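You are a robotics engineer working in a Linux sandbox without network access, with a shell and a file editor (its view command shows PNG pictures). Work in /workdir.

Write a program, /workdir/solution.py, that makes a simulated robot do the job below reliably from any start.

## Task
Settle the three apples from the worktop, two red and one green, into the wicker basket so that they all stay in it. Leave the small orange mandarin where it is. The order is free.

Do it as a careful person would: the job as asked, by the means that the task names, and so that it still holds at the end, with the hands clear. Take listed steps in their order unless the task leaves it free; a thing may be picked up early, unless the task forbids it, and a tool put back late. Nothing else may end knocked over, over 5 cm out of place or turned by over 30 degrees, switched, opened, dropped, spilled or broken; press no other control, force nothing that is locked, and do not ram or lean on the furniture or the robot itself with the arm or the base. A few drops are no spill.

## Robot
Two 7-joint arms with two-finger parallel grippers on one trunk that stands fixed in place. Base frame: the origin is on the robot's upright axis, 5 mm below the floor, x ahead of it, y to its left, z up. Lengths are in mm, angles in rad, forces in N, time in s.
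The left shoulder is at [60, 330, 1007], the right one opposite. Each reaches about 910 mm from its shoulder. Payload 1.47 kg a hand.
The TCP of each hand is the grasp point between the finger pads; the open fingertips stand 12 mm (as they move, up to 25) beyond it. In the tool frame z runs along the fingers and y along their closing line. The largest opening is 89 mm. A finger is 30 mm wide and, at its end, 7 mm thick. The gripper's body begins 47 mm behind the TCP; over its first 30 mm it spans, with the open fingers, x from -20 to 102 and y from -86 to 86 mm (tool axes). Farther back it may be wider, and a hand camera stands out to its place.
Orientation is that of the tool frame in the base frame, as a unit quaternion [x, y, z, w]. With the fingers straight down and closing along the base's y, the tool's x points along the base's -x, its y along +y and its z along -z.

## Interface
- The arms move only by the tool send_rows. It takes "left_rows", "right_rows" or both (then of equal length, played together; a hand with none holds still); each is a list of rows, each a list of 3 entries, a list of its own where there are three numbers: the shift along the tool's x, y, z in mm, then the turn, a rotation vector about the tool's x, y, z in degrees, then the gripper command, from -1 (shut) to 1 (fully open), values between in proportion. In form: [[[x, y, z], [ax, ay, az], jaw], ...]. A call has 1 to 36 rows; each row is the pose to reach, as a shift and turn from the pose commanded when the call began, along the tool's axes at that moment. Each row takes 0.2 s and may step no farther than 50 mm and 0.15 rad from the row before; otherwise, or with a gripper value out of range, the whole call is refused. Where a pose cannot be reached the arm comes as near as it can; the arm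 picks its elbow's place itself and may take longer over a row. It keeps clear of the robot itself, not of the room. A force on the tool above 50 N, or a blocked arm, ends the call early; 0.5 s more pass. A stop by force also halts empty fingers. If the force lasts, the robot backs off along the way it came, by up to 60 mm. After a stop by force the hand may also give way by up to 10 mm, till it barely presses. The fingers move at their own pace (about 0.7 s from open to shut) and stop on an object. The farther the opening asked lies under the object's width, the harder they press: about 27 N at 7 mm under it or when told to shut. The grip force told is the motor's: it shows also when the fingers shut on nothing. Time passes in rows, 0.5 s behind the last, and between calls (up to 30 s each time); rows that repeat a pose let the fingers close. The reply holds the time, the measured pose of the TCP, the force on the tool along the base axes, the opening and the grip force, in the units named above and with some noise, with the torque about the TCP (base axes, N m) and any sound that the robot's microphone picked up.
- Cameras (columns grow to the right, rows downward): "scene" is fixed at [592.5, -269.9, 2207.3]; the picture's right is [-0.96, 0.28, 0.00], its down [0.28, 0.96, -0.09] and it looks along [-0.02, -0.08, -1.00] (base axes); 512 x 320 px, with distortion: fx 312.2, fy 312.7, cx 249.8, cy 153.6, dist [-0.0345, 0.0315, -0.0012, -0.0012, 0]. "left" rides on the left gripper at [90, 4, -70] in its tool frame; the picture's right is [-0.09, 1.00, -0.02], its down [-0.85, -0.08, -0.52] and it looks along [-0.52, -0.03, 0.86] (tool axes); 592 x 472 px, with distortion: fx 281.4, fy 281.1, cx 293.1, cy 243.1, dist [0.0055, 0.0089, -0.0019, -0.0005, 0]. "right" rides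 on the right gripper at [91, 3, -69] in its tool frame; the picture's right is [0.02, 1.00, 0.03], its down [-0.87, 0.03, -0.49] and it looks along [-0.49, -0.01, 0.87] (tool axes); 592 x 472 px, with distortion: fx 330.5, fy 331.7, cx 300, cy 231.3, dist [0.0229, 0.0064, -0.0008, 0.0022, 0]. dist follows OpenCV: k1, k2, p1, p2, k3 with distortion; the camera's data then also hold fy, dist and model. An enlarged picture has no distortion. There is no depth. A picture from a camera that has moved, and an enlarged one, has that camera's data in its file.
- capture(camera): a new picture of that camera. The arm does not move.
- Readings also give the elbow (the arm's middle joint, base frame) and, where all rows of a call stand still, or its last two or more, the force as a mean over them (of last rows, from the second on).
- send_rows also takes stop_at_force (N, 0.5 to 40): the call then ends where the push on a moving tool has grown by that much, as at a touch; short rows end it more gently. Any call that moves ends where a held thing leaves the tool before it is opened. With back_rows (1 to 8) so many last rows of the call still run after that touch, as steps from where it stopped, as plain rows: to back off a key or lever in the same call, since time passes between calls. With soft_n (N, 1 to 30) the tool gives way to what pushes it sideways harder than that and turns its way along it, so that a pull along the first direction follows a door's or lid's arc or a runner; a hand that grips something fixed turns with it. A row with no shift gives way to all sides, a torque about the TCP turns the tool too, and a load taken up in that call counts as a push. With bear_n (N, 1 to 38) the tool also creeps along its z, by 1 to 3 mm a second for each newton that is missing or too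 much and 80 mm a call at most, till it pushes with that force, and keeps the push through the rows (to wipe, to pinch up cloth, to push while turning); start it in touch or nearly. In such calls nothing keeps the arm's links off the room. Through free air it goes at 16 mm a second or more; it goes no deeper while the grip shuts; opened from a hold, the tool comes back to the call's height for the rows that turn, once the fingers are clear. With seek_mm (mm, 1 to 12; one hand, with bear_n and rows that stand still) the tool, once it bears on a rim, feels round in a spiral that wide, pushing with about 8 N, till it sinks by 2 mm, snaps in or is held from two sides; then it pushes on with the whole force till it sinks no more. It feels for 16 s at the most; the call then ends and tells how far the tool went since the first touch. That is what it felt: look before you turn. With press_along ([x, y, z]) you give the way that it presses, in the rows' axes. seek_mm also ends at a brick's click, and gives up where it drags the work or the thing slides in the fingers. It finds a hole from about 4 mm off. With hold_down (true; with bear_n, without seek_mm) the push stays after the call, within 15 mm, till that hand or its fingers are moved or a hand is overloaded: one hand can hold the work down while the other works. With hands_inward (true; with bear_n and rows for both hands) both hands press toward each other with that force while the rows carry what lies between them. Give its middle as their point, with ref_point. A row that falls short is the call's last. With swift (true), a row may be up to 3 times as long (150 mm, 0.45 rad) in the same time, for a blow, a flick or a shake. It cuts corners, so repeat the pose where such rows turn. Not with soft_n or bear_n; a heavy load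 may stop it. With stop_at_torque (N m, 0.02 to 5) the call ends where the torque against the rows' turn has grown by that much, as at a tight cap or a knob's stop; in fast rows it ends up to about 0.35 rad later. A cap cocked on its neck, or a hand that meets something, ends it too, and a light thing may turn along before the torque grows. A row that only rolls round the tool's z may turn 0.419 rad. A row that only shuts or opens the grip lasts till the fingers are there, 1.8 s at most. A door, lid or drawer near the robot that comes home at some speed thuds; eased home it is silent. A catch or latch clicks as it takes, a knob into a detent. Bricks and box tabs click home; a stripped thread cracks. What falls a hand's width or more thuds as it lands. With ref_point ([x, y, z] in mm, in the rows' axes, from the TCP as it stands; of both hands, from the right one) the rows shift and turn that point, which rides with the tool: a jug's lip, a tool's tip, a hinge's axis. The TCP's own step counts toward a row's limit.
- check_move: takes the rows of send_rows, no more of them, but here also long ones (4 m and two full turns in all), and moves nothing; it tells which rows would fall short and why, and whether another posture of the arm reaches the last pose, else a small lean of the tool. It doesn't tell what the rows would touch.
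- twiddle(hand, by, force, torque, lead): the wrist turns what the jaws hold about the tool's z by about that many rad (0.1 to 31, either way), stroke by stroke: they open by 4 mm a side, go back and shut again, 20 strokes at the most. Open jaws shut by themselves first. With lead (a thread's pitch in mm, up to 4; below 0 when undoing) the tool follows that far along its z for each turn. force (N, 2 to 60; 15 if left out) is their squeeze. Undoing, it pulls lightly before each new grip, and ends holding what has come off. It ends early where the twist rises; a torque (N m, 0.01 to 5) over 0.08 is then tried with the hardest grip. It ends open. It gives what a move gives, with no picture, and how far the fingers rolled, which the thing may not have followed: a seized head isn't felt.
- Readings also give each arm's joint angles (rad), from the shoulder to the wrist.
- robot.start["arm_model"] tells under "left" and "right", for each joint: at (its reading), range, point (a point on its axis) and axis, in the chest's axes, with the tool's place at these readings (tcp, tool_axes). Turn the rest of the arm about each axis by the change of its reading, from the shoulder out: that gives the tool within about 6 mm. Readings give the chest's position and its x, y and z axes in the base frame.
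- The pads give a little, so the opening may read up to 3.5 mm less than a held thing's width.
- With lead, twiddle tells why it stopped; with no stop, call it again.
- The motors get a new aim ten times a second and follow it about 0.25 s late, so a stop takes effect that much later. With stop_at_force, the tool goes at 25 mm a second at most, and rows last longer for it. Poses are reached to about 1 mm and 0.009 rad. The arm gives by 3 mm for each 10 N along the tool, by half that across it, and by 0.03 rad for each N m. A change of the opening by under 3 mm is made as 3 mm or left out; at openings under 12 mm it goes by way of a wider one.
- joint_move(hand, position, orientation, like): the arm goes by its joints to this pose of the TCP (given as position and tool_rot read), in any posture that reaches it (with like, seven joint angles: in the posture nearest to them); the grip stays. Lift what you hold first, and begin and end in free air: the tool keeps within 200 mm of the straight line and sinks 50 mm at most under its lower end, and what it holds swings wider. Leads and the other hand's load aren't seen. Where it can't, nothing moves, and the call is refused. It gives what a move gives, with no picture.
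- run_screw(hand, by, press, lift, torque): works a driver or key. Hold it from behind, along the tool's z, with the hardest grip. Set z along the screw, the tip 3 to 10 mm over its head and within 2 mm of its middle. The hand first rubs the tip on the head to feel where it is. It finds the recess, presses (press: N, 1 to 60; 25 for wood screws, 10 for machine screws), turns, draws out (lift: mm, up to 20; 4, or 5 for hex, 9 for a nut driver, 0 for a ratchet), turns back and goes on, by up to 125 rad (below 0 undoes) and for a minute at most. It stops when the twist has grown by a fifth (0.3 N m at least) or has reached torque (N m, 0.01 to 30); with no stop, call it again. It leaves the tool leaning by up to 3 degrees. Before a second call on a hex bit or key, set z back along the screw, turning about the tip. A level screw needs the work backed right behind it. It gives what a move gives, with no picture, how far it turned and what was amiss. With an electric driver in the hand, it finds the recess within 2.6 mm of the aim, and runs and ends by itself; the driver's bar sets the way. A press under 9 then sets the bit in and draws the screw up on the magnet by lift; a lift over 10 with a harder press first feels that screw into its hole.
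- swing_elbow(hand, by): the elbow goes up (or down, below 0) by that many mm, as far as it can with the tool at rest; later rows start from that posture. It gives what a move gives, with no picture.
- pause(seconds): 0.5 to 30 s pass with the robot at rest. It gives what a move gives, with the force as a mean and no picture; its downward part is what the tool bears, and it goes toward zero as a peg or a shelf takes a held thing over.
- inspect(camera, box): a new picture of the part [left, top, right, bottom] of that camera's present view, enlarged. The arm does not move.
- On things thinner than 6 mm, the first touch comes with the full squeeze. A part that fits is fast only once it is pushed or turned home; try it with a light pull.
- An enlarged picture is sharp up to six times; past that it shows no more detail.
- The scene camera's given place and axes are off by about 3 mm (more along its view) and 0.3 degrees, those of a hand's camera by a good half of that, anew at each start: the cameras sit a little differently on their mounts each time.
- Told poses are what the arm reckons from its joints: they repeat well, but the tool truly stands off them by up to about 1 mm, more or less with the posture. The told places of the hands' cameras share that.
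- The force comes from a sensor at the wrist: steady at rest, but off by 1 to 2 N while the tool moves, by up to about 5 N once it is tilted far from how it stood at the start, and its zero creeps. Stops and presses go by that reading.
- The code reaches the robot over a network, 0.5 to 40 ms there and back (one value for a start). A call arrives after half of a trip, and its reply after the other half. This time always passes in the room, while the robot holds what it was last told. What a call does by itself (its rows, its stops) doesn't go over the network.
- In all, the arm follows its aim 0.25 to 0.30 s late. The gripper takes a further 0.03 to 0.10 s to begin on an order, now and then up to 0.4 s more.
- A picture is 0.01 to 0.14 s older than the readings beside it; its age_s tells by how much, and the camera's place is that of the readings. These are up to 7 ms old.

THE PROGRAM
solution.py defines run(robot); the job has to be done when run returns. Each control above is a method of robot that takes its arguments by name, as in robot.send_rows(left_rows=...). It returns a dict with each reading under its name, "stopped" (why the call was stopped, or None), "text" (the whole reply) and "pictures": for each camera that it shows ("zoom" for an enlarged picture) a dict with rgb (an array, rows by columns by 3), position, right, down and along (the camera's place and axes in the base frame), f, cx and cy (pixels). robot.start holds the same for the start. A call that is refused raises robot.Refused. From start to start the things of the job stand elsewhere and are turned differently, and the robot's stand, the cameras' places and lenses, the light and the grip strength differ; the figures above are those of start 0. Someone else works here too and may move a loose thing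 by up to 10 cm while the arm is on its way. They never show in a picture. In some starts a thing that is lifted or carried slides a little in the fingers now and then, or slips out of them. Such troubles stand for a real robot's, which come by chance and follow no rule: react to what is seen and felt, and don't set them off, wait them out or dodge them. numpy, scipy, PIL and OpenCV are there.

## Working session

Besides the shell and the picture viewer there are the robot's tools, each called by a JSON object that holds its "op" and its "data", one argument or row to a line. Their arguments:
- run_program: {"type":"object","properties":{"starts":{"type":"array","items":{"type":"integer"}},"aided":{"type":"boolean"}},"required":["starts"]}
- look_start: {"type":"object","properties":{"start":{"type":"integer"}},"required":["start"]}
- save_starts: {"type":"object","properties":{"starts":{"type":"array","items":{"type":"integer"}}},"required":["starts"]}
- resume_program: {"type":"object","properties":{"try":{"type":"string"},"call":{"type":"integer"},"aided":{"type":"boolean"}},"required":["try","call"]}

Start 0 reads:
t: 0.0
left_position: [320.4, 1.4, 1305.9]
left_tool_rot: [0.0, 1.0, -0.001, 0.0]
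left_contact_force: [0.0, 0.0, 0.0]
left_ft_torque: [0.0, 0.0, 0.0]
left_width: 88.8
left_grasp_force: 0.1
left_joint angles: [0.925, 0.262, -0.042, 0.627, 0.014, 2.253, -2.248]
left_elbow: [137.8, 230.0, 1276.0]
right_position: [222.6, -230.2, 1330.0]
right_tool_rot: [-0.002, 1.0, -0.002, 0.0]
right_contact_force: [0.0, 0.0, 0.0]
right_ft_torque: [0.0, 0.0, 0.0]
right_width: 88.8
right_grasp_force: 0.0
right_joint angles: [1.031, -0.501, -0.19, 1.318, -0.126, 2.316, -2.367]
right_elbow: [19.1, -416.9, 1289.1]
chest position: [-0.1, -0.1, 1007.0]
chest axes: [[1.0, 0.0, 0.0], [0.0, 1.0, 0.0], [0.0, 0.0, 1.0]]
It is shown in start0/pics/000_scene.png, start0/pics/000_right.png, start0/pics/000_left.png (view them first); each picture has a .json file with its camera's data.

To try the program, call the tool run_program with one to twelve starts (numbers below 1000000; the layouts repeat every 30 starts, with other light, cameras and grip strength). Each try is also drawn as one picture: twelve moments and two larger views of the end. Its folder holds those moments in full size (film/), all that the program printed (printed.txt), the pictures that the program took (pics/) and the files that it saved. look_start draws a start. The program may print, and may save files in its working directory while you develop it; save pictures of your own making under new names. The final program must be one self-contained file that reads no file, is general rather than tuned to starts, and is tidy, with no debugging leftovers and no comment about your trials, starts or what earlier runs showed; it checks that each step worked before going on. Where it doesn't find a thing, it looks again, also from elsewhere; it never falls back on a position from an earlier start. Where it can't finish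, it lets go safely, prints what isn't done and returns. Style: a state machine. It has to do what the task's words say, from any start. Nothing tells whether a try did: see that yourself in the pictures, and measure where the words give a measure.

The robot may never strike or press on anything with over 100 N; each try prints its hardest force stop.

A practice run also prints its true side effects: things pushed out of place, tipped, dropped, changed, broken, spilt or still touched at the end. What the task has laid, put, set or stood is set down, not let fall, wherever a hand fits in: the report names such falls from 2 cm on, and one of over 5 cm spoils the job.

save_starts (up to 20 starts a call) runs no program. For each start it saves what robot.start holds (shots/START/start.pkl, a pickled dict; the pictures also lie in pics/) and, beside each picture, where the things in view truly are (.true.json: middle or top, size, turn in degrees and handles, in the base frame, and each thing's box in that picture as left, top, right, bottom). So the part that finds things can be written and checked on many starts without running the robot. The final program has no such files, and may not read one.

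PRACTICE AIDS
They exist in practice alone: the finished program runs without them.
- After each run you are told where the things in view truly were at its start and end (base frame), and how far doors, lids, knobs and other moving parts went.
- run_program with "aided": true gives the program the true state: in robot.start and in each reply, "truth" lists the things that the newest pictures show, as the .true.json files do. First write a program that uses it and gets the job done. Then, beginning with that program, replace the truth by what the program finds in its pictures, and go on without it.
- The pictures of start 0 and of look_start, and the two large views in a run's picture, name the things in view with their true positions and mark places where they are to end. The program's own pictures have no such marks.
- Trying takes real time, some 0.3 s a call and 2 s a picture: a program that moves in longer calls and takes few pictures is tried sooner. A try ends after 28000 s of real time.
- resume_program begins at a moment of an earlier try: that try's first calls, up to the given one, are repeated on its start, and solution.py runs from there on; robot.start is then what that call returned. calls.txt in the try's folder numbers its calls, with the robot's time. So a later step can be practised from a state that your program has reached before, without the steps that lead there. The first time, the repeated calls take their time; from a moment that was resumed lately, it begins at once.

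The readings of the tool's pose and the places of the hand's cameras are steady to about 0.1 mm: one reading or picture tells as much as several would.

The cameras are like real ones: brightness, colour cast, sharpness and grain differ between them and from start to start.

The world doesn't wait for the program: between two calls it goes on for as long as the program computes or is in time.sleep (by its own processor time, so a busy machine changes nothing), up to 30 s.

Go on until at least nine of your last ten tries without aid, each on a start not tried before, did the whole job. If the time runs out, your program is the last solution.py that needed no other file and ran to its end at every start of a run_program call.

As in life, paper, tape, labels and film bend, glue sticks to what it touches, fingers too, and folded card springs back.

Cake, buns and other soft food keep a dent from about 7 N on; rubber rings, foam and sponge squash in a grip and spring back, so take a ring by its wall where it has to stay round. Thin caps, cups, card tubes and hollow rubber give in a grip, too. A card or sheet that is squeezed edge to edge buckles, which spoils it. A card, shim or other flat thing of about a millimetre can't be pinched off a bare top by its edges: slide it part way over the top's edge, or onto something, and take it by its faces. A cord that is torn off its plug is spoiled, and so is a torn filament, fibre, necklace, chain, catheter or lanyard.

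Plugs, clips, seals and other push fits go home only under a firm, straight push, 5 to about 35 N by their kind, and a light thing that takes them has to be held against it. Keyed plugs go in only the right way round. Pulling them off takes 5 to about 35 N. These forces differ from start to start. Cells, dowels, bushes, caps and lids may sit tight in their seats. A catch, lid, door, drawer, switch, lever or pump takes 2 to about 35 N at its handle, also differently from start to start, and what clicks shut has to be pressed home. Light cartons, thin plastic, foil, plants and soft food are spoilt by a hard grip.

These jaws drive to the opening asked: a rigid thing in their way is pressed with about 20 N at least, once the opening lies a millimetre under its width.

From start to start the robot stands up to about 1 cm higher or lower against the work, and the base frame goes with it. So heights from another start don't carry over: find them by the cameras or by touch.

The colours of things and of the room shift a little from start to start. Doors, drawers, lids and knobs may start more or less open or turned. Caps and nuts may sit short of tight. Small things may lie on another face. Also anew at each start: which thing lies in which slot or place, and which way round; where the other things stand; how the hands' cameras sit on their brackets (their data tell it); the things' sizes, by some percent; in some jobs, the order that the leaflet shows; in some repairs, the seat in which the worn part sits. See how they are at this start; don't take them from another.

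```bash
cd /workdir; ls -laR . | head -50; cat start0/pics/*.json; nproc; python3 -c "import cv2, scipy, numpy; print(cv2.__version__, scipy.__version__, numpy.__version__)"; pip list 2>/dev/null
```

```text
.:
total 16
drwxr-xr-x  4 agent agent 4096 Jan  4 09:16 .
drwxr-xr-x 22 root  root  4096 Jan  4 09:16 ..
drwxr-xr-x  2 agent agent 4096 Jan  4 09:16 pics
drwxr-xr-x  3 agent agent 4096 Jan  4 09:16 start0

./pics:
total 8
drwxr-xr-x 2 agent agent 4096 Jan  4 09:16 .
drwxr-xr-x 4 agent agent 4096 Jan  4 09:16 ..

./start0:
total 12
drwxr-xr-x 3 agent agent 4096 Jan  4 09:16 .
drwxr-xr-x 4 agent agent 4096 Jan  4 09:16 ..
drwxr-xr-x 2 agent agent 4096 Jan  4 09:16 pics

./start0/pics:
total 1040
drwxr-xr-x 2 agent agent   4096 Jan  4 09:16 .
drwxr-xr-x 3 agent agent   4096 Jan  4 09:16 ..
-rw-r--r-- 1 agent agent    273 Jan  1  1970 000_left.json
-rw-r--r-- 1 agent agent 428727 Jan  1  1970 000_left.png
-rw-r--r-- 1 agent agent    277 Jan  1  1970 000_right.json
-rw-r--r-- 1 agent agent 331213 Jan  1  1970 000_right.png
-rw-r--r-- 1 agent agent    277 Jan  1  1970 000_scene.json
-rw-r--r-- 1 agent agent 282142 Jan  1  1970 000_scene.png
{"position": [231.1, 4.8, 1376.5], "right": [0.0844, 0.9963, 0.0181], "down": [0.8523, -0.0816, 0.5166], "along": [0.5161, -0.0282, -0.856], "f": 281.4, "cx": 293.1, "cy": 243.1, "fy": 281.1, "dist": [0.0055, 0.0089, -0.0019, -0.0005, 0], "model": "radial", "age_s": 0.107}{"position": [130.9, -228.5, 1399.0], "right": [-0.0231, 0.9993, -0.0307], "down": [0.8685, 0.0353, 0.4945], "along": [0.4952, -0.0152, -0.8687], "f": 330.5, "cx": 300.0, "cy": 231.3, "fy": 331.7, "dist": [0.0229, 0.0064, -0.0008, 0.0022, 0], "model": "radial", "age_s": 0.114}{"position": [592.5, -269.9, 2207.3], "right": [-0.9605, 0.2783, 0.0], "down": [0.2772, 0.9568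, -0.0873], "along": [-0.0243, -0.0839, -0.9962], "f": 312.2, "cx": 249.8, "cy": 153.6, "fy": 312.7, "dist": [-0.0345, 0.0315, -0.0012, -0.0012, 0], "model": "radial", "age_s": 0.096}2
4.12.0 1.16.1 2.3.5
```

View /workdir/start0/pics/000_scene.png

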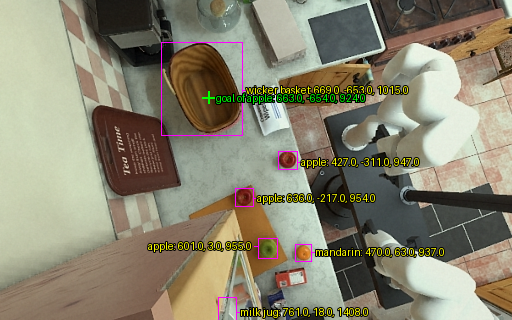

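View /workdir/start0/pics/000_right.png

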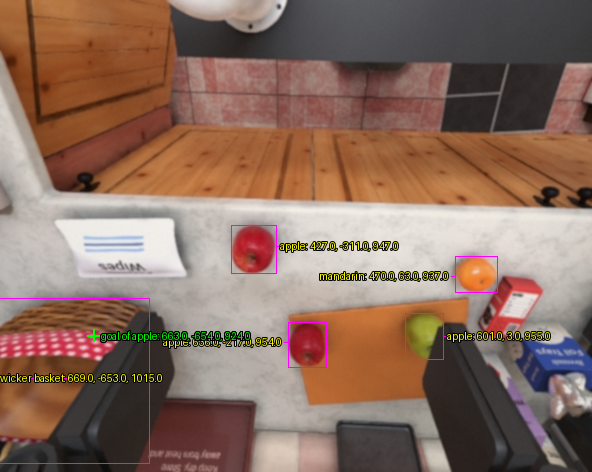

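View /workdir/start0/pics/000_left.png

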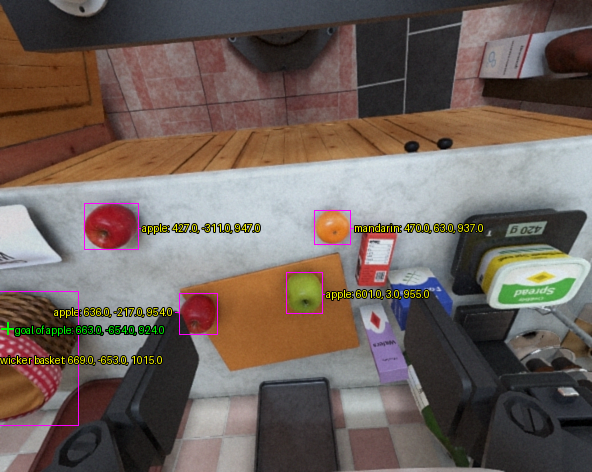

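{"op": "save_starts", "data": {
  "starts": [0,1,2,3,4,5,6,7,8,9,10,11,12,13,14,15,16,17,18,19]
}}

```text
shots/0: start.pkl, pics/000_scene.true.json, pics/000_right.true.json, pics/000_left.true.json
shots/1: start.pkl, pics/000_scene.true.json, pics/000_right.true.json, pics/000_left.true.json
shots/2: start.pkl, pics/000_scene.true.json, pics/000_right.true.json, pics/000_left.true.json
shots/3: start.pkl, pics/000_scene.true.json, pics/000_right.true.json, pics/000_left.true.json
shots/4: start.pkl, pics/000_scene.true.json, pics/000_right.true.json, pics/000_left.true.json
shots/5: start.pkl, pics/000_scene.true.json, pics/000_right.true.json, pics/000_left.true.json
shots/6: start.pkl, pics/000_scene.true.json, pics/000_right.true.json, pics/000_left.true.json
shots/7: start.pkl, pics/000_scene.true.json, pics/000_right.true.json, pics/000_left.true.json
shots/8: start.pkl, pics/000_scene.true.json, pics/000_right.true.json, pics/000_left.true.json
shots/9: start.pkl, pics/000_scene.true.json, pics/000_right.true.json, pics/000_left.true.json
shots/10: start.pkl, pics/000_scene.true.json, pics/000_right.true.json, pics/000_left.true.json
shots/11: start.pkl, pics/000_scene.true.json, pics/000_right.true.json, pics/000_left.true.json
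shots/12: start.pkl, pics/000_scene.true.json, pics/000_right.true.json, pics/000_left.true.json
shots/13: start.pkl, pics/000_scene.true.json, pics/000_right.true.json, pics/000_left.true.json
shots/14: start.pkl, pics/000_scene.true.json, pics/000_right.true.json, pics/000_left.true.json
shots/15: start.pkl, pics/000_scene.true.json, pics/000_right.true.json, pics/000_left.true.json
shots/16: start.pkl, pics/000_scene.true.json, pics/000_right.true.json, pics/000_left.true.json
shots/17: start.pkl, pics/000_scene.true.json, pics/000_right.true.json, pics/000_left.true.json
shots/18: start.pkl, pics/000_scene.true.json, pics/000_right.true.json, pics/000_left.true.json
shots/19: start.pkl, pics/000_scene.true.json, pics/000_right.true.json, pics/000_left.true.json
```

```bash
cd /workdir; ls shots/0 shots/0/pics; cat shots/0/pics/*.true.json; python3 -c "
import pickle
s=pickle.load(open('shots/0/start.pkl','rb'))
for k,v in s.items():
    if k=='pictures':
        for c,p in v.items(): print(c,{a:(b if a!='rgb' else b.shape) for a,b in p.items()})
    else: print(k,v)
"
```

```text
shots/0:
pics
start.pkl

shots/0/pics:
000_left.json
000_left.png
000_left.true.json
000_right.json
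000_right.png
000_right.true.json
000_scene.json
000_scene.png
000_scene.true.json
{"time_s": 0.0, "things": [{"name": "apple", "centre": [636.0, -217.0, 954.0], "size": [72.0, 72.0, 63.0], "yaw": -175.0, "tilt": 0, "foot_top_z": [923.0, 986.0], "box": [179, 293, 217, 334]}, {"name": "wicker basket", "centre": [669.0, -653.0, 1015.0], "size": [337.0, 226.0, 200.0], "yaw": 98.0, "tilt": 0, "foot_top_z": [915.0, 1115.0], "box": [-15, 291, 78, 425]}, {"name": "apple", "centre": [601.0, 3.0, 955.0], "size": [72.0, 72.0, 64.0], "yaw": -110.0, "tilt": 0, "foot_top_z": [923.0, 986.0], "box": [286, 272, 322, 313]}, {"name": "apple", "centre": [427.0, -311.0, 947.0], "size": [72.0, 72.0, 63.0], "yaw": 111.0, "tilt": 0, "foot_top_z": [915.0, 978.0], "box": [84, 203, 138, 249]}, {"name": "mandarin", "centre": [470.0, 63.0, 937.0], "size": [61.0, 60.0, 44.0], "yaw": -111.0, "tilt": 0, "foot_top_z": [915.0, 959.0], "box": [314, 210, 350, 244]}, {"name": "milk jug", "centre": [761.0, 18.0, 1408.0], "size": [122.0, 78.0, 97.0], "yaw": -80.0, "tilt": 0, "foot_top_z": [1359.0, 1456.0], "handles": [[770.0, -35.0, 1415.0]]}]}{"time_s": 0.0, "things": [{"name": "apple", "centre": [636.0, -217.0, 954.0], "size": [72.0, 72.0, 63.0], "yaw": -175.0, "tilt": 0, "foot_top_z": [923.0, 986.0], "box": [288, 322, 326, 367]}, {"name": "wicker basket", "centre": [669.0, -653.0, 1015.0], "size": [337.0, 226.0, 200.0], "yaw": 98.0, "tilt": 0, "foot_top_z": [915.0, 1115.0], "box": [-6, 298, 149, 463]}, {"name": "apple", "centre": [601.0, 3.0, 955.0], "size": [72.0, 72.0, 64.0], "yaw": -110.0, "tilt": 0, "foot_top_z": [923.0, 986.0], "box": [405, 313, 443, 359]}, {"name": "apple", "centre": [427.0, -311.0, 947.0], "size": [72.0, 72.0, 63.0], "yaw": 111.0, "tilt": 0, "foot_top_z": [915.0, 978.0], "box": [231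, 225, 276, 273]}, {"name": "mandarin", "centre": [470.0, 63.0, 937.0], "size": [61.0, 60.0, 44.0], "yaw": -111.0, "tilt": 0, "foot_top_z": [915.0, 959.0], "box": [455, 256, 497, 292]}, {"name": "milk jug", "centre": [761.0, 18.0, 1408.0], "size": [122.0, 78.0, 97.0], "yaw": -80.0, "tilt": 0, "foot_top_z": [1359.0, 1456.0], "handles": [[770.0, -35.0, 1415.0]]}]}{"time_s": 0.0, "things": [{"name": "apple", "centre": [636.0, -217.0, 954.0], "size": [72.0, 72.0, 63.0], "yaw": -175.0, "tilt": 0, "foot_top_z": [923.0, 986.0], "box": [235, 188, 253, 206]}, {"name": "wicker basket", "centre": [669.0, -653.0, 1015.0], "size": [337.0, 226.0, 200.0], "yaw": 98.0, "tilt": 0, "foot_top_z": [915.0, 1115.0], "box": [161, 42, 242, 135]}, {"name": "apple", "centre": [601.0, 3.0, 955.0], "size": [72.0, 72.0, 64.0], "yaw": -110.0, "tilt": 0, "foot_top_z": [923.0, 986.0], "box": [258, 238, 277, 258]}, {"name": "apple", "centre": [427.0, -311.0, 947.0], "size": [72.0, 72.0, 63.0], "yaw": 111.0, "tilt": 0, "foot_top_z": [915.0, 978.0], "box": [278, 151, 297, 169]}, {"name": "mandarin", "centre": [470.0, 63.0, 937.0], "size": [61.0, 60.0, 44.0], "yaw": -111.0, "tilt": 0, "foot_top_z": [915.0, 959.0], "box": [295, 244, 311, 261]}, {"name": "milk jug", "centre": [761.0, 18.0, 1408.0], "size": [122.0, 78.0, 97.0], "yaw": -80.0, "tilt": 0, "foot_top_z": [1359.0, 1456.0], "handles": [[770.0, -35.0, 1415.0]], "box": [218, 297, 236, 322]}]}stopped None
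text t: 0.0
left_position: [320.4, 1.4, 1305.9]
left_tool_rot: [0.0, 1.0, -0.001, 0.0]
left_contact_force: [0.0, 0.0, 0.0]
left_ft_torque: [0.0, 0.0, 0.0]
left_width: 88.8
left_grasp_force: 0.1
left_joint angles: [0.925, 0.262, -0.042, 0.627, 0.014, 2.253, -2.248]
left_elbow: [137.8, 230.0, 1276.0]
right_position: [222.6, -230.2, 1330.0]
right_tool_rot: [-0.002, 1.0, -0.002, 0.0]
right_contact_force: [0.0, 0.0, 0.0]
right_ft_torque: [0.0, 0.0, 0.0]
right_width: 88.8
right_grasp_force: 0.0
right_joint angles: [1.031, -0.501, -0.19, 1.318, -0.126, 2.316, -2.367]
right_elbow: [19.1, -416.9, 1289.1]
chest position: [-0.1, -0.1, 1007.0]
chest axes: [[1.0, 0.0, 0.0], [0.0, 1.0, 0.0], [0.0, 0.0, 1.0]]
t 0.0
left_position [320.4, 1.4, 1305.9]
left_tool_rot [0.0, 1.0, -0.001, 0.0]
left_contact_force [0.0, 0.0, 0.0]
left_ft_torque [0.0, 0.0, 0.0]
left_width 88.8
left_grasp_force 0.1
left_joint angles [0.925, 0.262, -0.042, 0.627, 0.014, 2.253, -2.248]
left_elbow [137.8, 230.0, 1276.0]
right_position [222.6, -230.2, 1330.0]
right_tool_rot [-0.002, 1.0, -0.002, 0.0]
right_contact_force [0.0, 0.0, 0.0]
right_ft_torque [0.0, 0.0, 0.0]
right_width 88.8
right_grasp_force 0.0
right_joint angles [1.031, -0.501, -0.19, 1.318, -0.126, 2.316, -2.367]
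right_elbow [19.1, -416.9, 1289.1]
chest position [-0.1, -0.1, 1007.0]
chest axes [[1.0, 0.0, 0.0], [0.0, 1.0, 0.0], [0.0, 0.0, 1.0]]
scene {'position': array([ 592.5, -269.9, 2207.3]), 'right': array([-0.9605,  0.2783,  0.    ]), 'down': array([ 0.2772,  0.9568, -0.0873]), 'along': array([-0.0243, -0.0839, -0.9962]), 'f': 312.2, 'cx': 249.8, 'cy': 153.6, 'fy': 312.7, 'dist': array([-0.0345,  0.0315, -0.0012, -0.0012,  0.    ]), 'model': 'radial', 'age_s': 0.096, 'rgb': (320, 512, 3)}
right {'position': array([ 130.9, -228.5, 1399. ]), 'right': array([-0.0231,  0.9993, -0.0307]), 'down': array([0.8685, 0.0353, 0.4945]), 'along': array([ 0.4952, -0.0152, -0.8687]), 'f': 330.5, 'cx': 300.0, 'cy': 231.3, 'fy': 331.7, 'dist': array([ 0.0229,  0.0064, -0.0008,  0.0022,  0.    ]), 'model': 'radial', 'age_s': 0.114, 'rgb': (472, 592, 3)}
left {'position': array([ 231.1,    4.8, 1376.5]), 'right': array([0.0844, 0.9963, 0.0181]), 'down': array([ 0.8523, -0.0816,  0.5166]), 'along': array([ 0.5161, -0.0282, -0.856 ]), 'f': 281.4, 'cx': 293.1, 'cy': 243.1, 'fy': 281.1, 'dist': array([ 0.0055,  0.0089, -0.0019, -0.0005,  0.    ]), 'model': 'radial', 'age_s': 0.107, 'rgb': (472, 592, 3)}
arm_model {'left': {'at': [0.92433, 0.26145, -0.04171, 0.6264, 0.01484, 2.25305, -2.24764], 'range': [[-3.05433, 3.05433], [-2.02458, 2.05949], [-3.05433, 3.05433], [-0.05236, 3.15905], [-3.05433, 3.05433], [-1.65806, 3.10669], [-3.05433, 3.05433]], 'point': [[60.0, 330.0, 0.0], [60.0, 330.0, 0.0], [105.6, 269.6, 283.0], [137.9, 230.4, 269.5], [273.0, 60.9, 545.8], [273.0, 60.9, 545.8], [320.6, 1.6, 448.8]], 'axis': [[0.0, 0.0, -1.0], [0.7982, 0.6024, 0.0], [-0.1557, 0.2063, -0.966], [0.7733, 0.6339, 0.0108], [-0.4865, 0.6041, -0.6312], [0.7792, 0.6267, -0.0007], [0.0, 0.0011, 1.0]], 'slides': [False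, False, False, False, False, False, False], 'tcp': [320.6, 1.4, 299.0], 'tool_axes': [[-1.0, -0.0004, 0.0], [-0.0004, 1.0, -0.0011], [0.0, -0.0011, -1.0]]}, 'right': {'at': [1.03114, -0.50073, -0.19059, 1.3179, -0.12566, 2.31535, -2.36614], 'range': [[-3.05433, 3.05433], [-2.02458, 2.05949], [-3.05433, 3.05433], [-0.05236, 3.15905], [-3.05433, 3.05433], [-1.65806, 3.10669], [-3.05433, 3.05433]], 'point': [[60.0, -330.0, 0.0], [60.0, -330.0, 0.0], [-12.3, -450.7, 257.0], [19.5, -417.0, 281.8], [168.8, -282.9, 570.0], [168.8, -282.9, 570.0], [222.8, -229.8, 472.8]], 'axis': [[0.0, 0.0, 1.0], [-0.8579, 0.5139, 0.0], [-0.2467, -0.4119, 0.8772], [-0.7569, 0.6471, 0.091], [0.5241, 0.518, 0.676], [-0.7021, 0.7121, -0.0014], [-0.0007, -0.0026, -1.0]], 'slides': [False, False, False, False, False, False, False], 'tcp': [222.7, -230.2, 323.0], 'tool_axes': [[-1.0, -0.0029, 0.0007], [-0.0029, 1.0, -0.0026], [-0.0007, -0.0026, -1.0]]}}
```

```bash
cd /workdir; cat > summ.py <<'E'
import json,glob,pickle,sys,os
for s in sorted(int(x) for x in os.listdir('shots')):
    if len(sys.argv)>1 and str(s) not in sys.argv[1:]: continue
    th={}
    for c in ['scene','left','right']:
        for t in json.load(open(f'shots/{s}/pics/000_{c}.true.json'))['things']:
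            th.setdefault((t['name'],tuple(t.get('centre',t.get('top',[])))),[t,''])[1]+=c[0]
    st=pickle.load(open(f'shots/{s}/start.pkl','rb'))
    print(s,'L',st['left_position'],st['left_tool_rot'],'R',st['right_position'],st['right_tool_rot'],'cam',st['pictures']['scene']['position'],st['pictures']['scene']['f'],st['chest position'])
    for k,(t,c) in sorted(th.items()): print('   ',k,t['size'],t['yaw'],t['tilt'],t['foot_top_z'],c)
E
python3 summ.py
python3 -c "
from PIL import Image
for k in range(2):
    W=Image.new('RGB',(512*3,320*4))
    for i in range(12):
        s=k*12+i
        if s<20: W.paste(Image.open(f'shots/{s}/pics/000_scene.png'),(512*(i%3),320*(i//3)))
    W.save(f'pics/m{k}.png')
"
```

```text
0 L [320.4, 1.4, 1305.9] [0.0, 1.0, -0.001, 0.0] R [222.6, -230.2, 1330.0] [-0.002, 1.0, -0.002, 0.0] cam [ 592.5 -269.9 2207.3] 312.2 [-0.1, -0.1, 1007.0]
    ('apple', (427.0, -311.0, 947.0)) [72.0, 72.0, 63.0] 111.0 0 [915.0, 978.0] slr
    ('apple', (601.0, 3.0, 955.0)) [72.0, 72.0, 64.0] -110.0 0 [923.0, 986.0] slr
    ('apple', (636.0, -217.0, 954.0)) [72.0, 72.0, 63.0] -175.0 0 [923.0, 986.0] slr
    ('mandarin', (470.0, 63.0, 937.0)) [61.0, 60.0, 44.0] -111.0 0 [915.0, 959.0] slr
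    ('milk jug', (761.0, 18.0, 1408.0)) [122.0, 78.0, 97.0] -80.0 0 [1359.0, 1456.0] slr
    ('wicker basket', (669.0, -653.0, 1015.0)) [337.0, 226.0, 200.0] 98.0 0 [915.0, 1115.0] slr
1 L [326.6, 329.6, 1229.9] [0.001, 1.0, 0.0, 0.0] R [192.9, -255.9, 1339.2] [0.001, 1.0, -0.001, 0.001] cam [ 605.5  116.  2232.6] 339.8 [0.0, -0.0, 1007.0]
    ('apple', (475.0, -213.0, 952.0)) [74.0, 75.0, 65.0] -18.0 0 [920.0, 985.0] slr
    ('apple', (628.0, -28.0, 960.0)) [74.0, 75.0, 65.0] 77.0 0 [928.0, 992.0] slr
    ('apple', (648.0, -237.0, 960.0)) [75.0, 74.0, 66.0] -128.0 0 [928.0, 993.0] slr
    ('crumpled foil', (666.0, 199.0, 1051.0)) [90.0, 56.0, 52.0] -91.0 0 [1025.0, 1077.0] slr
    ('foil trays box', (666.0, 199.0, 972.0)) [85.0, 60.0, 105.0] -91.0 0 [920.0, 1025.0] slr
    ('kitchen scale', (612.0, 375.0, 942.0)) [190.0, 170.0, 45.0] -95.0 0 [920.0, 965.0] slrTraceback (most recent call last):
  File "/workdir/summ.py", line 10, in <module>
    for k,(t,c) in sorted(th.items()): print('   ',k,t['size'],t['yaw'],t['tilt'],t['foot_top_z'],c)
                                                     ~^^^^^^^^
KeyError: 'size'
```

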